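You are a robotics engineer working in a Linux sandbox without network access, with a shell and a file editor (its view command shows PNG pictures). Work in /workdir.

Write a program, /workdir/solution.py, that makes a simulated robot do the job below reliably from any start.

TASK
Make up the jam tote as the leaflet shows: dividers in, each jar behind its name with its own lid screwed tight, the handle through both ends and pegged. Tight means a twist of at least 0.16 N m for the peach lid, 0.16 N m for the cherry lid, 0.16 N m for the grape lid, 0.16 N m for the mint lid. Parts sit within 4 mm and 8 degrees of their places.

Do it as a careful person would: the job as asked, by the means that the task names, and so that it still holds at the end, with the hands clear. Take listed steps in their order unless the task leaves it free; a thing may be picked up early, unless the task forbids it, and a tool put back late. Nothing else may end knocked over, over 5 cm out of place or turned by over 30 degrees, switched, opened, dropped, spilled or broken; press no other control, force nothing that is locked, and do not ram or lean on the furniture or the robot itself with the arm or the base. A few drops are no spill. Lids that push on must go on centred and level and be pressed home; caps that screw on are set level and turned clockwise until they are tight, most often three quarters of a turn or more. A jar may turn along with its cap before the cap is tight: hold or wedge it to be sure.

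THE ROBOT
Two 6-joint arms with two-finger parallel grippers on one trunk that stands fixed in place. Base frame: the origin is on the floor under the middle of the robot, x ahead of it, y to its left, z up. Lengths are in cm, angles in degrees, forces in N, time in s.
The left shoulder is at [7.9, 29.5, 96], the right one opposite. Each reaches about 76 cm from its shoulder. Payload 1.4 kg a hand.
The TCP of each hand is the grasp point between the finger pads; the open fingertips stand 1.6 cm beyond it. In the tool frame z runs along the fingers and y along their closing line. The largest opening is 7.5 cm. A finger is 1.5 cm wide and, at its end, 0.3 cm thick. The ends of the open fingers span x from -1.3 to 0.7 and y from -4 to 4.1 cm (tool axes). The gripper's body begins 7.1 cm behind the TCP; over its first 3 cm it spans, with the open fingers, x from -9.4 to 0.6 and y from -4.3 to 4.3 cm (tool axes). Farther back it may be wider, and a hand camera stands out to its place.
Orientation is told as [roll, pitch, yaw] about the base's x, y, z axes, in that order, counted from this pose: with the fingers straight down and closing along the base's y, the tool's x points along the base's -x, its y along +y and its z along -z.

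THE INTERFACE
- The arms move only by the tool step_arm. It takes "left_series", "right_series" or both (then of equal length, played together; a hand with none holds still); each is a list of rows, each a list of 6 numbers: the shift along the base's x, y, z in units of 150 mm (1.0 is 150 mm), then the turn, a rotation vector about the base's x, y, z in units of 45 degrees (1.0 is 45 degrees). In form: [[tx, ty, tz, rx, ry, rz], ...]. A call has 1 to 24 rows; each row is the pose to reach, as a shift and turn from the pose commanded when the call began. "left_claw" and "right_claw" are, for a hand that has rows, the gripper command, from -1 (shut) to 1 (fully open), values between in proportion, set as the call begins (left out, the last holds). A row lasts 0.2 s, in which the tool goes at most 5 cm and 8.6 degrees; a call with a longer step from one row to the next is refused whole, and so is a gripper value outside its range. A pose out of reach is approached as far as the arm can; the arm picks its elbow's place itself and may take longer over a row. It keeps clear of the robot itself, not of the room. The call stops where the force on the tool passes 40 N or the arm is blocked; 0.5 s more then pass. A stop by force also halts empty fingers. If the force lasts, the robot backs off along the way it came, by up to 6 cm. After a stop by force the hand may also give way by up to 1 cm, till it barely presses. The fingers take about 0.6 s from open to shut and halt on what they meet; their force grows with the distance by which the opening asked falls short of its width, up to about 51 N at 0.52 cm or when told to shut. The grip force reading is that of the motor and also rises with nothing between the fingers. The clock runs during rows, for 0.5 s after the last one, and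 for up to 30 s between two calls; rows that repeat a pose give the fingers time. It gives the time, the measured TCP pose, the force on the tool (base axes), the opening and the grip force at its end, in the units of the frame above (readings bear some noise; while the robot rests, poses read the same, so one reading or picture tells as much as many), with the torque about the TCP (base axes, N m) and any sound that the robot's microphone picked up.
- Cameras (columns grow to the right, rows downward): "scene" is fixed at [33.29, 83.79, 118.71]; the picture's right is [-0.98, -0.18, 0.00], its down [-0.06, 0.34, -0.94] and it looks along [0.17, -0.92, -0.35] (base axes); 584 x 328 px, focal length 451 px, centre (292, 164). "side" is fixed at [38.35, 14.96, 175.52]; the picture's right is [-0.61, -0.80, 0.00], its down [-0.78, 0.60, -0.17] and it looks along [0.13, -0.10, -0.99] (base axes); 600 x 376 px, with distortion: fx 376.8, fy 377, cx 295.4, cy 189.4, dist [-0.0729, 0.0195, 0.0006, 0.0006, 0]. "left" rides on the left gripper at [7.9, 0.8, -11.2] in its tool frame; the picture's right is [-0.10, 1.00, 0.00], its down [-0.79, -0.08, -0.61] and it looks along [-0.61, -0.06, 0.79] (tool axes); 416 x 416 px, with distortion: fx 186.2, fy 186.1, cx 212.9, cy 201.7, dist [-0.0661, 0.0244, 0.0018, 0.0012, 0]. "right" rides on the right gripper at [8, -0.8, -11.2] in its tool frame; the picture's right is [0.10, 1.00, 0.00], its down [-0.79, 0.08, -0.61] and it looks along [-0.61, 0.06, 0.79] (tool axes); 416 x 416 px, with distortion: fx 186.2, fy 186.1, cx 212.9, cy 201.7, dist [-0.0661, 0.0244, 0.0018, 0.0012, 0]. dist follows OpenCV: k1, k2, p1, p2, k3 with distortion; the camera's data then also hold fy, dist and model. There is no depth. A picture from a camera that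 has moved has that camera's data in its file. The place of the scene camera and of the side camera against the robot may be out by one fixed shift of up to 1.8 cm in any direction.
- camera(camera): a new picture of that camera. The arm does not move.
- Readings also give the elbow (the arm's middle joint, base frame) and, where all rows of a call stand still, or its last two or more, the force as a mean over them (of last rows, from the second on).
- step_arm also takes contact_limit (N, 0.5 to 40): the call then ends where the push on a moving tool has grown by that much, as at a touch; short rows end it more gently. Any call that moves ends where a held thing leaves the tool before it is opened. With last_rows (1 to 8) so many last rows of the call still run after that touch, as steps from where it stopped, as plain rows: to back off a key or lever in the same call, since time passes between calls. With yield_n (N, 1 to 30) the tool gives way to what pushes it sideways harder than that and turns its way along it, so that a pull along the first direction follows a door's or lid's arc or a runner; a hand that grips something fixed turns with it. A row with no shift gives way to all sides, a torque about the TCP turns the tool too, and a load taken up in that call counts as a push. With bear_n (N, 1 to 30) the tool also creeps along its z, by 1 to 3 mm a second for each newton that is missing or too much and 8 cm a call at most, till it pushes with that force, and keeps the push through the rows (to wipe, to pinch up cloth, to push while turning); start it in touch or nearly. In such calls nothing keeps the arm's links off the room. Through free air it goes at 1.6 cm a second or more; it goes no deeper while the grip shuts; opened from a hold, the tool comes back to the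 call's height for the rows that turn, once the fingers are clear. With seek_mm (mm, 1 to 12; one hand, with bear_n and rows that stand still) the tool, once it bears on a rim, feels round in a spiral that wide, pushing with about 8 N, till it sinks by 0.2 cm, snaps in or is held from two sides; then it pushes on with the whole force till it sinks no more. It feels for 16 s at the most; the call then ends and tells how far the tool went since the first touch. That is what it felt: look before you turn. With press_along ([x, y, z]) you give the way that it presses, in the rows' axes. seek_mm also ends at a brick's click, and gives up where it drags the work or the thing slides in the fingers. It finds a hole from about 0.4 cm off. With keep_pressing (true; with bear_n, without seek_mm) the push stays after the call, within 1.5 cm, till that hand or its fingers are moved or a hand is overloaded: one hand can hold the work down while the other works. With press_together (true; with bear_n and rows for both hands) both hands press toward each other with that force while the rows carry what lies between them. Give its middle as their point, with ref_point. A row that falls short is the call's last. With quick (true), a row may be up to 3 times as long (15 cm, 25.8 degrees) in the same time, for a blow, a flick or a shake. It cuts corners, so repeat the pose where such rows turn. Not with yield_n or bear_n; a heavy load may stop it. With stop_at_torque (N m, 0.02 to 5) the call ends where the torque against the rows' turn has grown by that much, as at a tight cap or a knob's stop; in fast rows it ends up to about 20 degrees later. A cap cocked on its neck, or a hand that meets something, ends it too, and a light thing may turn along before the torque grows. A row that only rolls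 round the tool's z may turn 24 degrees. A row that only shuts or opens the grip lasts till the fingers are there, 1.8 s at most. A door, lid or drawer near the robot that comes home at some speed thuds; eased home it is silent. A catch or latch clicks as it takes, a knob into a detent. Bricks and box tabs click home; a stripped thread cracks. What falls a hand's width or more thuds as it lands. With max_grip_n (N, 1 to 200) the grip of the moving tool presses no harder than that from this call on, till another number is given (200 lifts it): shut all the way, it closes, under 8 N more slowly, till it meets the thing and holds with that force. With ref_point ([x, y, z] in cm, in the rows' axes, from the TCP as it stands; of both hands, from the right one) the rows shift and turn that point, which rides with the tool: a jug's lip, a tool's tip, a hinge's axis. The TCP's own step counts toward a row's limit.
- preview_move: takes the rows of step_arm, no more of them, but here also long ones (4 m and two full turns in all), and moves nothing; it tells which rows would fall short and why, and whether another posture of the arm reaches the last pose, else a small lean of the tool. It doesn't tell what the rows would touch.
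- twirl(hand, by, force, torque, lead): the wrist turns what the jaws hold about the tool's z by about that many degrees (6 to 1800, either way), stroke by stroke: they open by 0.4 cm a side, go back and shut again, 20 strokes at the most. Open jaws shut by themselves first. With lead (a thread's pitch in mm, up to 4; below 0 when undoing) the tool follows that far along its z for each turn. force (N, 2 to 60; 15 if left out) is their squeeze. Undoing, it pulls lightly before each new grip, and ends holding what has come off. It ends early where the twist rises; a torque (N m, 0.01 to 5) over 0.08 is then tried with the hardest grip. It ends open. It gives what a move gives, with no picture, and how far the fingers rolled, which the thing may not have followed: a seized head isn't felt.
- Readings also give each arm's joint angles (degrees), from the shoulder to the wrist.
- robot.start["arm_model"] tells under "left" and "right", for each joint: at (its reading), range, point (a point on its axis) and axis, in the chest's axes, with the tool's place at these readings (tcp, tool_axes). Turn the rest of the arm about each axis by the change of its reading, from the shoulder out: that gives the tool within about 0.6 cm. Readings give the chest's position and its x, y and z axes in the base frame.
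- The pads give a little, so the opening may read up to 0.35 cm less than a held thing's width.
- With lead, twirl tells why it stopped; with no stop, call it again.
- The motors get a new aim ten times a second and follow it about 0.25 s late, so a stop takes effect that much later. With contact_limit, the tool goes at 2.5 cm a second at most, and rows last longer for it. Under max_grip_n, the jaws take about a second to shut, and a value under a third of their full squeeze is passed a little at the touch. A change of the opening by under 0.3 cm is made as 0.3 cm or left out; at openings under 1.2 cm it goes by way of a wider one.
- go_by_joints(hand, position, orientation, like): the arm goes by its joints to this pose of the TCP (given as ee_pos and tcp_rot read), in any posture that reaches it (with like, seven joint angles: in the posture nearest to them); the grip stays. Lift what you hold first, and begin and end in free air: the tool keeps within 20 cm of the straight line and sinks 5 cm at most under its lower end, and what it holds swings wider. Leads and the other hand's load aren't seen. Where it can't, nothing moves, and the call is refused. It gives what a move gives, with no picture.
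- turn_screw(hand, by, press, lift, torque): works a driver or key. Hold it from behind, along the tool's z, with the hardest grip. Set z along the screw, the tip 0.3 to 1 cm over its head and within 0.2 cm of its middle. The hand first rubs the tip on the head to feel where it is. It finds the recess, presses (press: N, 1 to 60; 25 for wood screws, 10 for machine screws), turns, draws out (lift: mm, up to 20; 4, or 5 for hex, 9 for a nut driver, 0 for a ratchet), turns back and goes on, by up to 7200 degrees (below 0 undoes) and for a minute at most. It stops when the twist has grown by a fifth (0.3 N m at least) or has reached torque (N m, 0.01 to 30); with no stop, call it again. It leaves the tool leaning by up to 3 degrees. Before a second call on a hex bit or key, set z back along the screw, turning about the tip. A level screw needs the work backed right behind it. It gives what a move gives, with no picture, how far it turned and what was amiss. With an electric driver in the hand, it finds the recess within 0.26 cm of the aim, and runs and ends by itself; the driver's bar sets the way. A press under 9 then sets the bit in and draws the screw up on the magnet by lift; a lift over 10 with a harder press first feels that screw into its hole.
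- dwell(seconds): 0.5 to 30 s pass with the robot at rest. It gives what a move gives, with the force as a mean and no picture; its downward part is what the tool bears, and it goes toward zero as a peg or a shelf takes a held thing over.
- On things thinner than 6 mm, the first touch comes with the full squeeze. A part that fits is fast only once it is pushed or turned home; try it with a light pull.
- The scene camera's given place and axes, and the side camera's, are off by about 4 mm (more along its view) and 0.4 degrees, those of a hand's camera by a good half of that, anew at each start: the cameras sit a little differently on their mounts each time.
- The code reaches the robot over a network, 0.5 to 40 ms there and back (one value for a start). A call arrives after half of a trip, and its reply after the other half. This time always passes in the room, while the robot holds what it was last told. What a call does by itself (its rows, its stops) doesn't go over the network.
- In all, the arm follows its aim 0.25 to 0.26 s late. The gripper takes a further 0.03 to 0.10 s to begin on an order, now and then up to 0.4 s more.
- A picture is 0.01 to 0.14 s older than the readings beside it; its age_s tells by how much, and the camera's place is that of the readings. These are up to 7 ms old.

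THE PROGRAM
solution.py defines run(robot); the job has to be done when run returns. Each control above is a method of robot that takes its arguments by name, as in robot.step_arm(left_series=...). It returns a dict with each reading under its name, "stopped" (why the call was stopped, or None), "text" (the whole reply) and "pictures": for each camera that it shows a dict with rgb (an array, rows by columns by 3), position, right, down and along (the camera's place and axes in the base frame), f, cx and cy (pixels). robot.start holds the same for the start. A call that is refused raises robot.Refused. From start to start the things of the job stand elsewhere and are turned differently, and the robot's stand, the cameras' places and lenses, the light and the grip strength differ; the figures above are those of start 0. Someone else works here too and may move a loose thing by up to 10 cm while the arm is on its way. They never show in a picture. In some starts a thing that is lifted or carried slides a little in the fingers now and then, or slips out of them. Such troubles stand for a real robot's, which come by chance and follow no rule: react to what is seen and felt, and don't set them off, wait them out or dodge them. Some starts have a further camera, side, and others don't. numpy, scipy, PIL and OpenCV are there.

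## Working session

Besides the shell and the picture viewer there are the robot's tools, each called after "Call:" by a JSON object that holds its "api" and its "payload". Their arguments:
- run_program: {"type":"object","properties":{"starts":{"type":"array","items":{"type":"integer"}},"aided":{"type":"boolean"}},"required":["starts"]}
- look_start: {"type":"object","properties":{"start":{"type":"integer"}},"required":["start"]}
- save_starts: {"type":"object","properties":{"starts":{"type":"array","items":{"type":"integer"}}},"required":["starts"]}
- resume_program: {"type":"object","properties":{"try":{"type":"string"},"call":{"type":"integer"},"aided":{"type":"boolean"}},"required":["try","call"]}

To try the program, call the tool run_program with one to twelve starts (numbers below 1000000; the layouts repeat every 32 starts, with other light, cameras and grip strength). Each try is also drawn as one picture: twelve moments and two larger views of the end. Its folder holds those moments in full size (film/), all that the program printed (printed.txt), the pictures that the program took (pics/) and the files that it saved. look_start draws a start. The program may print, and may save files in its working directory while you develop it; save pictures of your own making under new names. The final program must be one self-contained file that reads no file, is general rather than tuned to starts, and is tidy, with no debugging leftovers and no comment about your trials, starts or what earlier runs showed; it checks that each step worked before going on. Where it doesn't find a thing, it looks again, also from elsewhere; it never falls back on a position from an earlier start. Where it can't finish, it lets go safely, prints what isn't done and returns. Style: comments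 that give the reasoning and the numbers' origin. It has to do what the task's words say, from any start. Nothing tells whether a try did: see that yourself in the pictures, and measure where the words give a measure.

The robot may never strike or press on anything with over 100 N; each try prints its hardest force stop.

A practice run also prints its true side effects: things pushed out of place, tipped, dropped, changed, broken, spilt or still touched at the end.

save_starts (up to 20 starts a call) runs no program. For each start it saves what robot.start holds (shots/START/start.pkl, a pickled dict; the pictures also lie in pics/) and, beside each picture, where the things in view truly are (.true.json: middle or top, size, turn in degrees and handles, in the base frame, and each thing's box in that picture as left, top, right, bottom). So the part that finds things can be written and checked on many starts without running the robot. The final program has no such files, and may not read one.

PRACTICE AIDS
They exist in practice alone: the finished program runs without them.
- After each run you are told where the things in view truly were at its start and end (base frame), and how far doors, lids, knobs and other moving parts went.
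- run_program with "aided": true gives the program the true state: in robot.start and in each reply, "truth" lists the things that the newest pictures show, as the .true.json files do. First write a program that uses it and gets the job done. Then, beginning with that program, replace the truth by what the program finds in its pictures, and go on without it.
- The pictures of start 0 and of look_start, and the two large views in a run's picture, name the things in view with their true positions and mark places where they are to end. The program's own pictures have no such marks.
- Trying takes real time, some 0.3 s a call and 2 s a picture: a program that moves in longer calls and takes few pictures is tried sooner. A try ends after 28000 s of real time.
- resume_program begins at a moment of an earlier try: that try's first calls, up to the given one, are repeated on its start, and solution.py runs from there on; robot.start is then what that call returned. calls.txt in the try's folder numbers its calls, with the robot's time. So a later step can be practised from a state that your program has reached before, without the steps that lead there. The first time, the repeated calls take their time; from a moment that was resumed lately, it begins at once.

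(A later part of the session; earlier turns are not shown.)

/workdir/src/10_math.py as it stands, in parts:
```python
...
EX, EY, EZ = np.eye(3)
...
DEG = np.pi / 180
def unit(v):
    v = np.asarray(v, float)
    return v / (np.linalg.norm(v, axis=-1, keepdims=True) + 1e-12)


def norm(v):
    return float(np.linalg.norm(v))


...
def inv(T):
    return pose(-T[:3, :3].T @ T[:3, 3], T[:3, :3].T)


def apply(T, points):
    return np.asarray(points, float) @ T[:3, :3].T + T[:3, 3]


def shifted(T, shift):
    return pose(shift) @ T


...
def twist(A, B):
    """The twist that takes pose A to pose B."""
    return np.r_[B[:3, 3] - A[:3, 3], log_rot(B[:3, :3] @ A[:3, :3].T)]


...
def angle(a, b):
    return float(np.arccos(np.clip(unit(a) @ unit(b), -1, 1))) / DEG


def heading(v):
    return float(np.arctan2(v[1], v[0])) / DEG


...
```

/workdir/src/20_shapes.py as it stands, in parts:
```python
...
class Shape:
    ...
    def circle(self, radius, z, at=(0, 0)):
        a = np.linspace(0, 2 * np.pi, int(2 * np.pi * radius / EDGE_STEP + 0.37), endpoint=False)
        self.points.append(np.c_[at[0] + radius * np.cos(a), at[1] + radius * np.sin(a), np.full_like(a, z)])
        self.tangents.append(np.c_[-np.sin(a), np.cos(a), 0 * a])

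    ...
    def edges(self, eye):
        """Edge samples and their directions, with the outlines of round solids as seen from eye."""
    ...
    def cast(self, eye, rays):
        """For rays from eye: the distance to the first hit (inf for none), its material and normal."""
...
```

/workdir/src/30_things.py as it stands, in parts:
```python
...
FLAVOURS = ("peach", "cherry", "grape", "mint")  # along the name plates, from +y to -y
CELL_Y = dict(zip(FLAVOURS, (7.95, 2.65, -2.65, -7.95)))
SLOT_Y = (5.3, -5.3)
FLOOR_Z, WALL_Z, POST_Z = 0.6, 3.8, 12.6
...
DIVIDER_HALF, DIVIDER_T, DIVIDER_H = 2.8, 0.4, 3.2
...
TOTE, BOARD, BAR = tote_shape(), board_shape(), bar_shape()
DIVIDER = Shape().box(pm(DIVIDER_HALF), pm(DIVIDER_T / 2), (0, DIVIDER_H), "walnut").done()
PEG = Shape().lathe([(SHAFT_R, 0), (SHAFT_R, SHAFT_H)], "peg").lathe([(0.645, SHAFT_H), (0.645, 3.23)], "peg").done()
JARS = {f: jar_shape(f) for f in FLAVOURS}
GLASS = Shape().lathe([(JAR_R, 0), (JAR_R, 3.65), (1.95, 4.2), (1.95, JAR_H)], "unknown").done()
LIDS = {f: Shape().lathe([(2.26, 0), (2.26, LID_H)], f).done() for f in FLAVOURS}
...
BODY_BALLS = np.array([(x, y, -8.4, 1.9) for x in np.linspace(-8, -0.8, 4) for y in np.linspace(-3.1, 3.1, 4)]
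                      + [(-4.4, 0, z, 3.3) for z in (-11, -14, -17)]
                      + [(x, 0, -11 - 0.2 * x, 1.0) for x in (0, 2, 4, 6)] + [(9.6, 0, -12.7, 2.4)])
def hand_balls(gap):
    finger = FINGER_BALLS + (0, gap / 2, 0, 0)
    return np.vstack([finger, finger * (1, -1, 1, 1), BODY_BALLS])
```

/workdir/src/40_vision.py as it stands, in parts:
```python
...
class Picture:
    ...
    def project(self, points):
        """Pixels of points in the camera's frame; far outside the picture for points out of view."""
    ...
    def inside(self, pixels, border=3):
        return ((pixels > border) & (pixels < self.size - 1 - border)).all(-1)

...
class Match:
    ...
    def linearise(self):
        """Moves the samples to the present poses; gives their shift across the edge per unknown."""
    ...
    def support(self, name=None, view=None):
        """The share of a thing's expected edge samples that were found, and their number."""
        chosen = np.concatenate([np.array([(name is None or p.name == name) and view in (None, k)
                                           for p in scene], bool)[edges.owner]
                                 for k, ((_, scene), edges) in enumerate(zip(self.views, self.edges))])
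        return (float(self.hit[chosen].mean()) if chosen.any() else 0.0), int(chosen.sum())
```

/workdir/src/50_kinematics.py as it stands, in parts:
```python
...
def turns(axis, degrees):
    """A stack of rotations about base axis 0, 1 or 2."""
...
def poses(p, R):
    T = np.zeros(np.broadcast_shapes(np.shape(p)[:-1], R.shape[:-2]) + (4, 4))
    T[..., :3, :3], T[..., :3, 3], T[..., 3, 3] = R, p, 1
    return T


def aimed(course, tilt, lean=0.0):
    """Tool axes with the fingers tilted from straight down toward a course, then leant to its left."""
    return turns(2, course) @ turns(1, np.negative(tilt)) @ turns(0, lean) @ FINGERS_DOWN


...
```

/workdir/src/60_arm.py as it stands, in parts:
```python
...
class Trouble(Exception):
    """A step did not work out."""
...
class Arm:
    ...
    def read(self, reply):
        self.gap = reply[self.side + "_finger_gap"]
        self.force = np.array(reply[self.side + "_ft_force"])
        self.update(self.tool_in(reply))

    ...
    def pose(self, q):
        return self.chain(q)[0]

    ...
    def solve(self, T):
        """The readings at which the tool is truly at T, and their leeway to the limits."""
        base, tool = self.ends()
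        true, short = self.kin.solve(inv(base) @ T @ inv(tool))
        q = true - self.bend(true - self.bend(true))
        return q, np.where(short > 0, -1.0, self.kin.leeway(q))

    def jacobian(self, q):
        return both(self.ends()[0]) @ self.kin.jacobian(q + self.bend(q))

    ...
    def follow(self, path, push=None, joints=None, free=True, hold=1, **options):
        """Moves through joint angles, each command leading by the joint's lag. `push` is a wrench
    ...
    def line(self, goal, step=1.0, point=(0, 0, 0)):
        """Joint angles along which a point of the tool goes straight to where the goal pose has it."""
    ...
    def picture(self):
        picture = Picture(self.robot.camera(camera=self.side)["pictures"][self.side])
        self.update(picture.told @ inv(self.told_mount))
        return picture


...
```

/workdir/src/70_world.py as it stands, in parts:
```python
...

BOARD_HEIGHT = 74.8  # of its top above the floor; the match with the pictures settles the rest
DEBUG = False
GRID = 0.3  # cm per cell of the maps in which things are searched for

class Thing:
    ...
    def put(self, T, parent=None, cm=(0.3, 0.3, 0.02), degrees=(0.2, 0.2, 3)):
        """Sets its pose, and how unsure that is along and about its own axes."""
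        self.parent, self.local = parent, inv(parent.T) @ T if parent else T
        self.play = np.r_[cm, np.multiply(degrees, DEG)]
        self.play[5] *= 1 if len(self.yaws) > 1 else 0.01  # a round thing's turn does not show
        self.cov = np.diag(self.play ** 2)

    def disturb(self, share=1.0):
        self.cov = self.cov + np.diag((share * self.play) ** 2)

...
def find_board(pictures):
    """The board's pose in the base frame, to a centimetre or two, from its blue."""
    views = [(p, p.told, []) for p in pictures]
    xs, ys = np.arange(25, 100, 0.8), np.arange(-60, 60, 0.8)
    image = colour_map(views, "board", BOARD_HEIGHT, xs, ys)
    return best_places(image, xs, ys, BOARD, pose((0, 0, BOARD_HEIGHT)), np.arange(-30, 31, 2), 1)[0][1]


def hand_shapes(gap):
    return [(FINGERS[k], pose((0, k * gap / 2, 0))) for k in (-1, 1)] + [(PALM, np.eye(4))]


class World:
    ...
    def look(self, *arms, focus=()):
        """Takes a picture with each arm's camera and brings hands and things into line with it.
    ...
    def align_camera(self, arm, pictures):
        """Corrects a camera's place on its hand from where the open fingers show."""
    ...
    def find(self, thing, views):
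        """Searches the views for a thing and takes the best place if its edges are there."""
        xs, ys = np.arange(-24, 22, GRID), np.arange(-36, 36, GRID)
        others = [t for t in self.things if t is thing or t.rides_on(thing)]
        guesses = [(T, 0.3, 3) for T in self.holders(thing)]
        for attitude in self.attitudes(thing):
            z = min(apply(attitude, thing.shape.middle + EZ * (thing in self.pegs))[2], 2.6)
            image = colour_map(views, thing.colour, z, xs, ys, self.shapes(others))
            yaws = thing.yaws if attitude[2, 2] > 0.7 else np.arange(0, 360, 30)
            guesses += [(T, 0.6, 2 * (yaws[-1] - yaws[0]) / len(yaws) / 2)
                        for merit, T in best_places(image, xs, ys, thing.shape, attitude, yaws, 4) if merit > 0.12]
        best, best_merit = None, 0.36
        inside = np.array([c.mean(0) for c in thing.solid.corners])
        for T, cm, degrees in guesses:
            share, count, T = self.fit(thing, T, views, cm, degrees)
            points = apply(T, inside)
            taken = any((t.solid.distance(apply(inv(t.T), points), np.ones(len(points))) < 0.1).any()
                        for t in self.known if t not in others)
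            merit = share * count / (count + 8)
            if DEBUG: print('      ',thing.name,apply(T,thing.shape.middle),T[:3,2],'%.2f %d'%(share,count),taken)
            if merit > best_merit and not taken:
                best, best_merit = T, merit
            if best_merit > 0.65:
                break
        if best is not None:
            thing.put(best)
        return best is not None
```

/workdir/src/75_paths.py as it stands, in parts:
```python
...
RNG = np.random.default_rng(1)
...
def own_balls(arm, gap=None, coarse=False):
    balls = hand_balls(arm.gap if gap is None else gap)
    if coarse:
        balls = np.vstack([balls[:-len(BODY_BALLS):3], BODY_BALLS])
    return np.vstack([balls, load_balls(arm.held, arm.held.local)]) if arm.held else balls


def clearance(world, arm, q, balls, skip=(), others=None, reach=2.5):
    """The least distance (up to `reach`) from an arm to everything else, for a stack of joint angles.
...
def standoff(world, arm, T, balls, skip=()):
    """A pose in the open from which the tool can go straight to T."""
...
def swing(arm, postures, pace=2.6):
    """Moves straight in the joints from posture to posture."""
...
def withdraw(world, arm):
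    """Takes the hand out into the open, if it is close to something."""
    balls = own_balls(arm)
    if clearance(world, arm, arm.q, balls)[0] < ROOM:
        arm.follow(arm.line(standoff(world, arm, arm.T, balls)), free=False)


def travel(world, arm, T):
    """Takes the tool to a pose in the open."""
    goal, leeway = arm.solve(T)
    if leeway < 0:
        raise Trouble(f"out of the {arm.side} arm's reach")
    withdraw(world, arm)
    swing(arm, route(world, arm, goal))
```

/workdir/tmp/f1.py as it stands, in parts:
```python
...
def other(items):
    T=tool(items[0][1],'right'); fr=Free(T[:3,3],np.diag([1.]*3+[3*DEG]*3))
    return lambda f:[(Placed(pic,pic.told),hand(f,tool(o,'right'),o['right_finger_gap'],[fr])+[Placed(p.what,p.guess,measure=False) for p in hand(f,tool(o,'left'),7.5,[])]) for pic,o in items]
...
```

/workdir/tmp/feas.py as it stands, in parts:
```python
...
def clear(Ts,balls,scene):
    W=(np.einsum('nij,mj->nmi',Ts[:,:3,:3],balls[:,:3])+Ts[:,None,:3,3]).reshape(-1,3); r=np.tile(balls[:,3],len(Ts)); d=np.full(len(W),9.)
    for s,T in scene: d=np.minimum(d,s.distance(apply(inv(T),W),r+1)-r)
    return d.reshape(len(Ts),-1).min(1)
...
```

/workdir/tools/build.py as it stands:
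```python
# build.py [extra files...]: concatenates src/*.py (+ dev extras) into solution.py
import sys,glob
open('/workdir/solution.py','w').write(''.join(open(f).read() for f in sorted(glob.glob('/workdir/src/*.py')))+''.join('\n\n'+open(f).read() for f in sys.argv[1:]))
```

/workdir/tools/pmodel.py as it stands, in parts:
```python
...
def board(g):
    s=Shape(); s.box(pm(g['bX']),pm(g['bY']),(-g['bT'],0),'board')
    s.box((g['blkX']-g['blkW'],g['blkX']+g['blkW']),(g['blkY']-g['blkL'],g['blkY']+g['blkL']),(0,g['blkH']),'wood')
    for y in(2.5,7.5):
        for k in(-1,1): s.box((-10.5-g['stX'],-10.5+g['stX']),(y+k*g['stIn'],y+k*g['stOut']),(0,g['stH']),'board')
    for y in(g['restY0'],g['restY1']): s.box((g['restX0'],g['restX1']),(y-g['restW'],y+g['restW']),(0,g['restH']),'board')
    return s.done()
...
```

View /workdir/tmp/a.png

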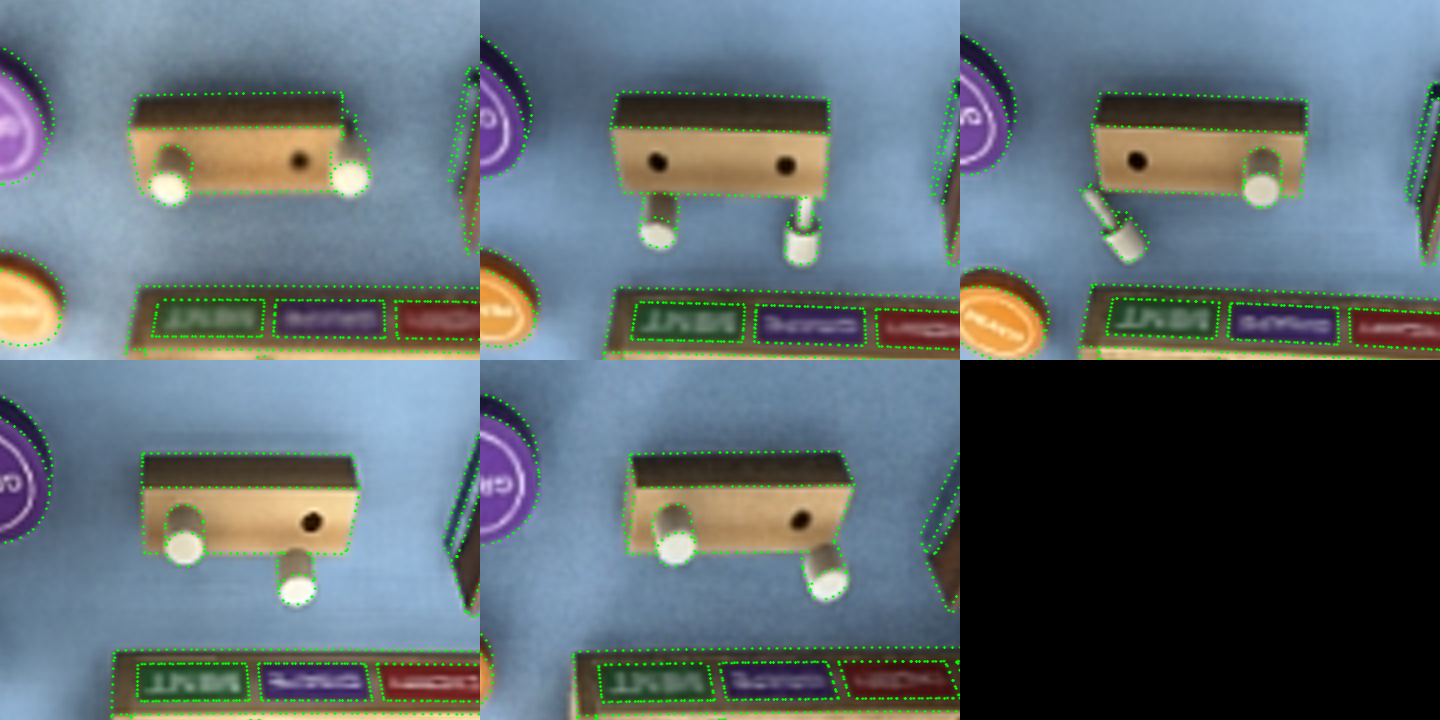

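```bash
cd /workdir && python3 - <<'EOF'
p='/workdir/src/70_world.py'; s=open(p).read()
s=s.replace("            if DEBUG: print('      ',thing.name,apply(T,thing.shape.middle),T[:3,2],'%.2f %d'%(share,count),taken)\n","").replace("DEBUG = False\n","")
s=s.replace("best, best_merit = None, 0.36","best, best_merit = None, 0.43  # true places score 0.55 to 0.85, false ones up to 0.35")
open(p,'w').write(s)
EOF
cat > src/80_looking.py <<'EOF'


# ---------------------------------------------------------------- where to look from


def park(world, arm):
    T = arm.base @ pose((31, arm.sign * 32, 101), aimed(-arm.sign * 10, 15))
    if norm(twist(arm.T, T)[:3]) > 3:
        travel(world, arm, T)


def viewpoint(world, arm, points, postures=None, distance=18, scene=None):
    """A tool pose from which the arm's camera sees most of some points from close by. With the
    `postures` of the other arm, it keeps clear of them and looks across that arm's line of sight."""
    n, target = 2500, points.mean(0)
    R = aimed(RNG.uniform(-140, 140, n), RNG.uniform(-15, 50, n), RNG.uniform(-25, 25, n))
    # The fingers fill the picture's lower half, so the target goes into the upper one.
    rays = unit(np.c_[RNG.uniform(-0.4, 0.4, n), RNG.uniform(-0.6, -0.3, n), np.ones(n)])
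    ranges = distance * RNG.uniform(0.85, 1.5, n)
    T = poses(target - np.einsum("nij,nj->ni", R, apply(arm.mount, rays * ranges[:, None])), R)
    T, ranges = np.concatenate([arm.T[None], T]), np.r_[0, ranges]
    eyes = (T @ arm.mount)[:, :3, 3]
    ranges[0] = norm(eyes[0] - target)
    q, leeway = arm.solve(T)
    merit = (-ranges / distance - 0.002 * np.abs(q - arm.q).max(1) + 0.01 * np.minimum(leeway, 15)
             - 0.01 * np.maximum(np.abs(q[:, 4]) - 60, 0))
    merit[0] += 0.2  # staying saves a move
    scene = list(scene or world.shapes())
    if postures is not None:
        tool = arm.other.pose(postures[0])
        across = np.cross(unit(target - eyes), unit(target - (tool @ arm.other.mount)[:3, 3]))
        merit += 1.5 * np.minimum(np.linalg.norm(across, axis=1), 0.85)
    else:
        tool = arm.other.T
    scene += [(shape, tool @ T) for shape, T in hand_shapes(arm.other.gap)]
    order = np.flatnonzero(leeway > 5)
    order = order[np.argsort(-merit[order])]
    best, best_merit, tried = None, -np.inf, 0
    for part in np.array_split(order, len(order) // 40 + 1):
        for i in part[clearance(world, arm, q[part], own_balls(arm, coarse=True), others=postures) > 2]:
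            camera = T[i] @ arm.mount
            local = apply(inv(camera), points)
            own = [(shape, T[i] @ U) for shape, U in hand_shapes(arm.gap)]
            seen = (arm.lens.inside(arm.lens.project(local), 15)
                    & (cast(scene + own, camera, unit(local))[0] > np.linalg.norm(local, axis=1) - 0.3))
            value = merit[i] + 1.5 * np.log(seen.mean() + 0.02)
            if value > best_merit:
                best, best_merit = T[i], value
            tried += 1
        if tried > 50:
            break
    if best is None:
        raise Trouble(f"no place for the {arm.side} camera")
    return best


def outline(shape, T, around=None, radius=np.inf):
    """Some dozens of points on a shape's edges, in the world, near a point if one is given."""
    points = apply(T, shape.points)
    if around is not None:
        points = points[np.linalg.norm(points - around, axis=1) < radius]
    return points[::len(points) // 40 + 1]


def inspect(world, arm, points, focus=(), distance=18):
    """Takes an arm's camera to some points and looks at them."""
    T = viewpoint(world, arm, points, distance=distance)
    if norm(twist(arm.T, T)) > 0.1:
        travel(world, arm, T)
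    return world.look(arm, focus=focus)


def search_for(world, things, views=()):
    """Finds things in the given views, or else in new ones from all over the board."""
    missing = [t for t in things if not (views and world.find(t, views))]
    fresh = len(world.views)
    for x, y in ((-8, -6), (-6, 14), (-6, -18), (8, -12), (8, 14), (0, 0), (-14, 24), (-14, -24)):
        if not missing:
            return
        arm = world.left if y > 0 else world.right
        if abs(arm.other.T[1, 3] - y) < 25 and not arm.other.held:
            park(world, arm.other)
        patch = np.array([(x + dx, y + dy, 1.5) for dx in (-6, 0, 6) for dy in (-7, 0, 7)])
        if inspect(world, arm, patch, distance=22):
            views = world.views[max(fresh, len(world.views) - 3):]
            missing = [t for t in missing if not world.find(t, views)]
    if missing:
        raise Trouble("cannot find the " + ", the ".join(t.name for t in missing))


def survey(world):
    """Looks over the table from high up with both hands, and finds the board and all the parts."""
    robot, pictures = world.robot, {arm: [] for arm in world.arms}
    for arm in world.arms:
        swing(arm, [arm.solve(pose((40, arm.sign * 14, 101), aimed(-arm.sign * 8, 12)))[0]])
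        pictures[arm].append(arm.picture())
    fixed = [Picture(data) for name, data in robot.start["pictures"].items() if name not in ("left", "right")]
    base = inv(find_board(fixed + [taken[0] for taken in pictures.values()]))
    for arm in world.arms:
        arm.base = base
        world.align_camera(arm, pictures[arm] + [arm.lens])
    for x, y, z, course, tilt in ((None,) * 5, (-11, 19, 21, 25, 22), (-15, 10, 27, 0, 5)):
        for arm in world.arms:
            if x is not None:
                swing(arm, [arm.solve(pose((x, arm.sign * y, z), aimed(-arm.sign * course, tilt)))[0]])
            world.look(arm)
        if len(world.views) >= 4:
            break
    if not world.views:
        raise Trouble("cannot find the board")
    search_for(world, world.things, list(world.views))
EOF
cat > src/85_handling.py <<'EOF'


# ---------------------------------------------------------------- gripping and setting in

GRIP_POINT = np.array([0.05, 0, 0.9])  # on the pads, near enough to the tips for low things
ROUND = np.arange(-180, 180, 5.0)
SHOULDER = np.arange(6) == 1
# A joint that backs off by BACK_OFF degrees and comes again stops within about SCATTER of its aim.
BACK_OFF = np.array([0.9, 1.2, 1.4, 2.0, 2.0, 2.0])
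SCATTER = np.array([0.09, 0.12, 0.13, 0.14, 0.12, 0.12])
JOINT_SETS = np.array(list(itertools.product((False, True), repeat=6))[1:])


def grips_at(point, yaws, tilts):
    """Tool poses in a thing's frame that pinch it at a point: one row per tilt, one column per yaw."""
    R = aimed(np.asarray(yaws, float)[None], np.asarray(tilts, float)[:, None])
    return poses(np.asarray(point) - R @ GRIP_POINT, R)


def rate(world, arm, T, gap, skip, rise=3.0):
    """The merit of tool poses: room for the fingers and the hand, there and `rise` higher, and for
    the joints. Poses that will not do get -inf."""
    stack = T.reshape(-1, 4, 4)
    q, leeway = arm.solve(stack)
    above, leeway_above = arm.solve(pose((0, 0, rise)) @ stack)
    leeway = np.minimum(leeway, leeway_above)
    merit = (0.02 * np.minimum(leeway, 20) - 0.001 * np.abs(q[:, 4:]).sum(1)
             - 0.01 * np.maximum(np.abs(q[:, 4]) - 60, 0))
    merit[leeway < 4] = -np.inf
    fingers = hand_balls(gap)[:-len(BODY_BALLS)]
    for balls, least, enough, weight in ((BODY_BALLS, 0.3, 2.2, 0.4), (fingers, 0.03, 0.8, 1.5)):
        k = np.flatnonzero(merit > -np.inf)
        if len(k):
            room = np.minimum(*(clearance(world, arm, p[k], balls, skip, [], enough) for p in (q, above)))
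            merit[k] += np.where(room > least, weight * room, -np.inf)
    return merit.reshape(T.shape[:-2])


def choose_grip(world, thing, grips, opening, goal_merit, arms=None):
    """The arm and the grip that do best both where the thing is and where it is to go.
    goal_merit(arm) rates each row of grips for the latter."""
    best = -np.inf, None, None
    for arm in arms or world.arms:
        here, there = rate(world, arm, thing.T @ grips, opening, [thing]), goal_merit(arm)
        merit = here + there[:, None] + np.minimum(here, there[:, None])
        row, column = np.unravel_index(merit.argmax(), merit.shape)
        if merit[row, column] > best[0]:
            best = merit[row, column], arm, grips[row, column]
    return best[1:]


def settle(world, arm, goal, point, cm, degrees, tries=10, skip=()):
    """Brings a point of the tool to where the goal pose has it, within tolerances along and about
    the world's axes. Joints stick, so a few of them at a time back off and come again."""
    weights, shift = 1 / np.r_[cm, np.multiply(degrees, DEG)], pose(point)
    balls = own_balls(arm)
    for attempt in range(tries + 1):
        T = arm.T
        miss = weights * twist(T @ shift, goal @ shift)
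        if norm(miss) < 1 + 0.04 * attempt or attempt == tries:
            return norm(miss) < 1.6
        J = arm.jacobian(arm.q)
        J = weights[:, None] * np.vstack([J[:3] + np.cross(J[3:].T, T[:3, :3] @ point).T, J[3:]])
        steps = (np.linalg.pinv(J[None] * JOINT_SETS[:, None]) @ miss) * JOINT_SETS
        left = ((miss - steps @ J.T) ** 2).sum(1) + 0.6 * JOINT_SETS @ ((J * SCATTER) ** 2).sum(0)
        joints, step = JOINT_SETS[left.argmin()], steps[left.argmin()]
        aim = arm.q + step
        # Each comes from the side that has room, by choice from the side that it came from before.
        ways = np.unique((2.0 * np.vstack([JOINT_SETS, np.zeros(6)]) - 1) * joints, axis=0)
        backs = np.vstack([-ways * BACK_OFF * k for k in (1, 0.5)])
        room = clearance(world, arm, np.vstack([aim, aim + backs]), balls, skip, reach=1.0)
        merit = (5 * np.minimum(room[1:] - min(room[0], 0.4), 0) + 0.3 * (np.arange(len(backs)) < len(ways))
                 - 0.02 * (np.sign(backs) * (arm.way + 2 * np.sign(step) * (np.abs(step) > 1))).sum(1))
        back = backs[merit.argmax()] * (merit.max() > -0.3)
        back = np.where(step * back < -back * back, -step, back)  # it is that far back already
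        arm.follow(aim + np.outer((1, 0.45, 0.12, 0), back), joints=joints, hold=2)


def approach(world, arm, T, gap=None):
    """Goes to the open place before a tool pose, with the other arm out of the way."""
    if gap is not None and not np.isclose(arm.gap, gap, atol=0.3):
        withdraw(world, arm)
        arm.grip(gap)
    before = standoff(world, arm, T, own_balls(arm))
    if clearance(world, arm, arm.solve(np.array([before, T]))[0], own_balls(arm), world.things).min() < \
            clearance(world, arm, arm.solve(np.array([before, T]))[0], own_balls(arm), world.things, []).min():
        park(world, arm.other)
    try:
        travel(world, arm, before)
    except Trouble:
        park(world, arm.other)
        travel(world, arm, before)


def seen(thing, least=0.4):
    return thing.support[0] > least and thing.support[1] >= 12


def confirm(world, arm, thing):
    """Looks whether a thing is still where it was; if not, finds it anew. True if it has stayed."""
    before = thing.T
    thing.disturb(1.0)
    if not (world.look(arm, focus=[thing]) and seen(thing)):
        search_for(world, [thing], world.views[-1:])
    moved = twist(before, thing.T)
    return norm(moved[:3]) < 0.8 and norm(moved[3:]) < 8 * DEG


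def pick(world, arm, thing, grip, opening, width, force, tolerance=0.15):
    """Takes a thing with a grip given in its frame, and lifts it clear."""
    approach(world, arm, thing.T @ grip, opening)
    if not confirm(world, arm, thing):
        raise Trouble(f"the {thing.name} was moved")
    for attempt in range(3):
        arm.follow(arm.line(shifted(thing.T @ grip, (0, 0, 0.25)), 0.8), hold=2)
        if not confirm(world, arm, thing):
            raise Trouble(f"the {thing.name} was moved")
        if settle(world, arm, thing.T @ grip, GRIP_POINT, [tolerance] * 3, [2.5] * 3, 4):
            break
        withdraw(world, arm)
    arm.grip(0, force, rows=7)
    if abs(arm.gap - (width - 0.12)) > 0.3:
        arm.grip(opening)
        thing.disturb(2)
        raise Trouble(f"the fingers missed the {thing.name}")
    take_over(arm, thing, inv(grip))
    up = arm.line(standoff(world, arm, arm.T, own_balls(arm)))
    arm.follow(up, free=False)


def take_over(arm, thing, planned):
    """The pads centre the thing between them; along them it stays where it was."""
    local = inv(arm.T) @ thing.T
    point = apply(inv(planned), GRIP_POINT)
    local[1, 3] -= apply(local, point)[1]
    arm.held = thing
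    thing.put(arm.T @ local, arm, [0.15] * 3, [2.5] * 3)


def let_go(arm, gap, parent):
    thing, T = arm.held, arm.held.T
    arm.grip(gap)
    arm.held = None
    thing.put(T, parent, [0.15] * 3, [2] * 3)


def watch(world, arm, T, places, points):
    """Puts the other arm's camera where it sees the points, while this arm works at the tool poses
    `places` with the held thing at T."""
    scene = world.shapes([arm.held]) + [(arm.held.shape, T)]
    view = viewpoint(world, arm.other, points, arm.solve(np.array(places))[0], scene=scene)
    if norm(twist(arm.other.T, view)) > 0.1:
        travel(world, arm.other, view)


def check_hold(world, arm, *focus):
    """Looks with both cameras at the held thing and at where it goes."""
    thing = arm.held
    if arm.gap < 0.1 or arm.reply["stopped"]:
        raise Trouble(f"the {thing.name} slipped out")
    thing.disturb(0.7)
    if not world.look(arm, arm.other, focus=[*focus, thing]):
        raise Trouble("the pictures do not fit")


def dip_shift(arm, point, drop):
    """How a point of the tool moves when the shoulder alone lowers it by `drop`, and by what angle."""
    J = arm.jacobian(arm.q)[:, 1]
    way = J[:3] + np.cross(J[3:], arm.T[:3, :3] @ point)
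    return way * drop / -way[2], drop / -way[2]


def set_in(world, arm, goal, host, depth, cm, degrees, hover=0.35):
    """Lowers the held thing into a seat `depth` deep, at pose `goal` in the frame of `host`.
    The last millimetres before the rim are made by the shoulder alone, since joints that start
    again stray sideways."""
    thing = arm.held
    tool = lambda up: shifted(host.T @ goal, (0, 0, up)) @ inv(thing.local)
    height = lambda: apply(inv(host.T @ goal), thing.T[:3, 3])[2]
    for attempt in range(6):
        arm.follow(arm.line(tool(depth + hover + 0.3), 0.8), hold=2)
        for _ in range(3):
            check_hold(world, arm, host)
            point, before = thing.local[:3, 3], arm.q
            aim = shifted(tool(depth), -dip_shift(arm, point, max(height() - depth, 0.2))[0] * (1, 1, 0) + hover * EZ)
            settle(world, arm, aim, point, cm, degrees)
            if np.abs(arm.q - before).max() < 1.0:
                break
        for _ in range(3):
            arm.follow([arm.q + SHOULDER * dip_shift(arm, point, min(height() - depth + 0.65, 1.2))[1]],
                       joints=SHOULDER, free=False, hold=2)
            if height() < depth - 0.35:
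                break
        host.disturb(0.3)
        if height() < depth - 0.35:
            return
    raise Trouble(f"the {thing.name} does not go in")


def press_home(arm, goal, host, force=3.0):
    """Lowers the held thing the rest of the way, straight down from where it has entered."""
    thing = arm.held
    height = lambda: apply(inv(host.T @ goal), thing.T[:3, 3])[2]
    for extra in (0, 0.2, 0.5):
        aim = shifted(host.T @ goal, -extra * EZ) @ inv(thing.local)
        arm.follow(arm.line(aim, 0.6), push=np.r_[0, 0, -force * (extra > 0), 0, 0, 0], free=False, hold=2)
        if height() < 0.12:
            break
    host.disturb(0.7)
    return height() < 0.3


def best_turn(world, arm, goal, yaws, gap, rise=3.0):
    """The turn about its own z in which the held thing is best set down at a goal."""
    options = poses(np.zeros(3), turns(2, np.asarray(yaws, float)))
    merit = rate(world, arm, goal @ options @ inv(arm.held.local), gap, [], rise)
    if merit.max() == -np.inf:
        raise Trouble(f"no room to set the {arm.held.name} down")
    return options[merit.argmax()]
EOF
cat > src/90_job.py <<'EOF'


# ---------------------------------------------------------------- the job


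def fit_into_tote(world, thing, goal, point, yaws, width, force, cm, degrees):
    """Takes a divider or a jar at a point and sets it into the tote at a goal in the tote's frame."""
    tote, grips, release = world.tote, grips_at(point, yaws, np.arange(15, 65, 5)), width + 0.9
    arm, grip = choose_grip(world, thing, grips, width + 2,
                            lambda arm: rate(world, arm, tote.T @ goal @ grips, release, [thing]).max(1))
    if arm is None:
        raise Trouble(f"the {thing.name} is out of reach")
    pick(world, arm, thing, grip, width + 2, width, force)
    goal = goal @ best_turn(world, arm, tote.T @ goal, yaws, release)
    depth = WALL_Z - FLOOR_Z
    over = shifted(tote.T @ goal, (0, 0, depth + 0.6))
    tool = over @ inv(thing.local)
    approach(world, arm, tool)
    watch(world, arm, over, [tool, arm.T, shifted(tool, -depth * EZ)],
          np.vstack([outline(thing.shape, over), outline(TOTE, tote.T, over[:3, 3], 4.5)]))
    check_hold(world, arm, tote)
    set_in(world, arm, goal, tote, depth, cm, degrees)
    home = press_home(arm, goal, tote)
    let_go(arm, release, tote)
    withdraw(world, arm)
    world.look(arm, arm.other, focus=[tote, thing])
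    print(thing.name, home, twist(goal, thing.local) * [1, 1, 1, 57, 57, 57], thing.support)


def run(robot):
    world = World(robot)
    survey(world)
    for divider, y in zip(sorted(world.dividers, key=lambda d: -d.T[1, 3]), SLOT_Y):
        fit_into_tote(world, divider, pose((0, y, FLOOR_Z)), (0, 0, 2.5), (0, 180), DIVIDER_T, 200,
                      (0.06, 0.06, 0.15), (2.5, 1.5, 0.7))
    for flavour in FLAVOURS[::-1]:
        fit_into_tote(world, world.jars[flavour], pose((0, CELL_Y[flavour], FLOOR_Z)), (0, 0, 5.05), ROUND, 3.9, 30,
                      (0.12, 0.12, 0.2), (2, 2, 10))
EOF
cat > tools/hook.py <<'EOF'
# ---- dev hooks (never part of the final program)
import pickle, time, traceback, builtins
np.set_printoptions(suppress=True, linewidth=200, precision=2)
_log = open('dev.txt', 'w'); _N = [0, 0]; _W = [None]
def dev(*a): builtins.print('[%d]' % _N[0], *a, file=_log, flush=True)
def print(*a, **k): dev('PRINT', *a); builtins.print(*a, **k)
_TW = np.array([1, 1, 1, 57.3, 57.3, 57.3])
class _Robot:
    def __init__(s, r): s.r = r; s.start = r.start; s.Refused = r.Refused; s.truth = None
    def __getattr__(s, n):
        def call(**k):
            o = getattr(s.r, n)(**k); _N[0] += 1
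            if o.get('stopped'): dev('STOPPED', o['stopped'])
            extra = [l for l in o['text'].split('\n') if n != 'camera' and not l.startswith(('left', 'right', 'clock', 'chest', 'truth'))]
            if extra: dev('TEXT', extra)
            if n == 'camera' and o.get('truth'): s.truth = o['truth']
            return o
        return call
def _draw(m, k, scale=2):
    pic = m.views[k][0].what; im = cv2.resize(pic.rgb.astype(np.uint8), None, fx=scale, fy=scale, interpolation=cv2.INTER_CUBIC)
    n = np.cumsum([0] + [len(e.owner) for e in m.edges])
    for p, h in zip(m.edges[k].pixels, m.hit[n[k]:n[k + 1]]):
        cv2.circle(im, tuple(np.round(((p + .5) * scale - .5) * 4).astype(int)), 2, (0, 255, 0) if h > .4 else (255, 0, 255), -1, cv2.LINE_AA, 2)
    return im[:300 * scale]
_look = World.look
def _look2(self, *arms, focus=(), **k):
    T0 = [a.T for a in arms]; F0 = [t.T for t in focus]; t0 = time.process_time()
    ok = _look(self, *arms, focus=focus, **k); m = self.match; m.linearise()
    cv2.imwrite('look%04d.jpg' % _N[0], np.hstack([_draw(m, i) for i in range(len(arms))])[..., ::-1], [1, 88])
    dev('look', ok, '%.1fs' % (time.process_time() - t0), *['%s %.2f/%d %s' % (a.side[0], *m.support(view=i), twist(T, a.T)[:3]) for i, (a, T) in enumerate(zip(arms, T0))],
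        *['| %s %.2f/%d %s' % (t.name, *t.support, twist(T, t.T) * _TW) for t, T in zip(focus, F0)])
    return ok
World.look = _look2
def _wrap(name, after=None):
    f = globals()[name]
    def g(*a, **k):
        n0 = _N[0]; t0 = time.process_time()
        try: r = f(*a, **k)
        except Trouble as e: dev(name, 'TROUBLE', e); raise
        dev(name, 'calls', _N[0] - n0, '%.1fs' % (time.process_time() - t0), after(r, *a, **k) if after else '')
        return r
    globals()[name] = g
def _ct(T): return 'at %s course %.0f tilt %.0f' % (T[:3, 3], heading(np.cross(T[:3, 1], EZ)), angle(T[:3, 2], -EZ))
_wrap('settle', lambda r, w, arm, goal, point, *a, **k: (r, twist(arm.T @ pose(point), goal @ pose(point)) * _TW))
_wrap('travel', lambda r, w, arm, T, **k: '%s %s q %s err %s' % (arm.side, _ct(T), arm.q.round(), twist(arm.T, T)[:3]))
_wrap('pick', lambda r, w, arm, thing, *a, **k: '%s %s gap %.2f' % (arm.side, thing.name, arm.gap))
for _n in ('set_in', 'survey', 'search_for'): _wrap(_n)
_wrap('press_home', lambda r, arm, goal, host, *a, **k: (r, twist(host.T @ goal, arm.held.T) * _TW))
_init = World.__init__
def _init2(self, robot): _init(self, robot); _W[0] = self
World.__init__ = _init2
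def save_state(tag):
    w = _W[0]; r = w.robot; keep = (w.views, getattr(w, 'match', None)); w.views, w.match, w.robot = [], None, None
    for a in w.arms: a.robot = None
    import copyreg, io
    shapes = {id(v): k for k, v in _shapes().items()}
    class P(pickle.Pickler):
        def persistent_id(s, o):
            if isinstance(o, Shape): return shapes[id(o)]
            if isinstance(o, type) and o.__name__ in _CLS and o is globals()[o.__name__]: return 'cls:' + o.__name__
    with open('state_%04d_%s.pkl' % (_N[0], tag), 'wb') as f: P(f).dump(w)
    w.views, w.match = keep; w.robot = r
    for a in w.arms: a.robot = r
    dev('STATE', tag)
_CLS = ('World', 'Arm', 'Thing', 'Filter', 'Kinematics', 'Picture')
def _shapes(): return dict(TOTE=TOTE, BAR=BAR, DIVIDER=DIVIDER, PEG=PEG, GLASS=GLASS, **{'J' + k: v for k, v in JARS.items()}, **{'L' + k: v for k, v in LIDS.items()})
def load_state(data, robot):
    import io
    class U(pickle.Unpickler):
        def persistent_load(s, k): return globals()[k[4:]] if k.startswith('cls:') else _shapes()[k]
    w = U(io.BytesIO(data)).load(); w.robot = robot; _W[0] = w
    for a in w.arms: a.robot = robot
    return w
_run = run
def run(robot):
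    try: _run(_Robot(robot))
    except Exception: dev(traceback.format_exc()); builtins.print(traceback.format_exc()[-400:])
    try: save_state('end')
    except Exception: dev(traceback.format_exc())
EOF
python3 tools/build.py tools/hook.py && cd tmp && python3 -c "import sys; sys.path.insert(0,'..'); import solution"
```

```text
(no output)
```

Call:
{"api": "run_program", "payload": {"starts": [0]}}

```text
start 0: the program ran to its end; ended at 469 s after 269 calls; force stops 0; side effects: w jam peach is still touched; picture: runs/012_start0/film.png
truly, at the start (base frame, cm): divider middle [45.5, 13.5, 76.4], turned -90.0 degrees; divider middle [45.5, 8.5, 76.4], turned -90.0 degrees; peach jam jar middle [61.0, 28.5, 77.4], turned -90.0 degrees; cherry jam jar middle [45.0, 28.5, 77.4], turned -90.0 degrees; grape jam jar middle [53.0, 23.0, 77.4], turned -90.0 degrees; mint jam jar middle [67.5, 22.5, 77.4], turned -90.0 degrees; handle bar middle [67.5, 2.0, 76.6], turned -90.0 degrees; handle peg middle [45.5, 2.2, 76.6], turned -90.0 degrees; handle peg middle [45.5, -2.2, 76.6], turned -90.0 degrees; peach lid middle [53.0, -11.0, 75.4], turned -90.0 degrees; cherry lid middle [61.0, -16.5, 75.4], turned -90.0 degrees; grape lid middle [46.4, -9.5, 75.4], turned -173.0 degrees; mint lid middle [45.5, -16.8, 75.4], turned -90.0 degrees; wooden tote middle [56.0, 6.0, 81.1], turned -90.0 degrees; prep board middle [56.0, 6.0, 75.4], turned -90.0 degrees; orange t-shirt middle [61.1, 49.3, 77.2], its own corners (two of the hem, then the upper outer ends) [[61.6, 41.4, 74.1], [60.7, 48.6, 74.1], [70.9, 54.2, 74.1], [53.4, 43.8, 74.1]], the middle of its top edge [63.3, 57.7, 74.5], 21% lying open
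truly, at the end (base frame, cm): divider middle [55.9, 10.9, 77.0], turned -92.0 degrees; divider middle [55.5, 0.3, 77.0], turned -92.0 degrees; peach jam jar middle [55.9, 12.4, 84.7], turned -163.0 degrees; cherry jam jar middle [55.5, 8.6, 78.0], turned -147.0 degrees; grape jam jar middle [55.4, 3.2, 78.0], turned -121.0 degrees; mint jam jar middle [55.3, -2.6, 78.0], turned -141.0 degrees; handle bar middle [67.5, 2.0, 76.6], turned -90.0 degrees; handle peg middle [45.5, 2.2, 76.6], turned -90.0 degrees; handle peg middle [45.5, -2.2, 76.6], turned -90.0 degrees; peach lid middle [53.0, -11.0, 75.4], turned -90.0 degrees; cherry lid middle [61.0, -16.5, 75.4], turned -90.0 degrees; grape lid middle [46.4, -9.5, 75.4], turned -173.0 degrees; mint lid middle [45.5, -16.8, 75.4], turned -90.0 degrees; wooden tote middle [55.7, 5.6, 81.1], turned -92.0 degrees; prep board middle [56.0, 6.0, 75.4], turned -90.0 degrees; jam tote leaflet middle [87.5, 0.1, 87.3], turned -99.0 degrees
divider True [-0.02 -0.03  0.03 -0.47 -0.09 -0.52] (0.8553560363511432, 33)
divider True [-0.34 -0.02 -0.13  0.75  0.79 -0.42] (0.6206503499928872, 24)
mint jar True [-0.07 -0.2  -0.01  0.32 -0.01 -0.43] (0.733433812142894, 66)
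grape jar True [-0.19  0.17 -0.01  0.03 -0.31  0.06] (0.41493173790103993, 81)
cherry jar True [-0.21  0.31 -0.04 -0.11 -0.22  0.07] (0.6040517769654664, 77)
^^^^^^^^^^^^^^^^^^^
  File "solution.py", line 1733, in g
    try: r = f(*a, **k)
             ~^^^^^^^^^
  File "solution.py", line 1325, in travel
    swing(arm, route(world, arm, goal))
    ~~~~~^^^^^^^^^^^^^^^^^^^^^^^^^^^^^^
  File "solution.py", line 1309, in swing
    raise Trouble(f"the {arm.side} arm was stopped: {arm.reply['stopped']}")
<run_path>.Trouble: the right arm was stopped: None
```

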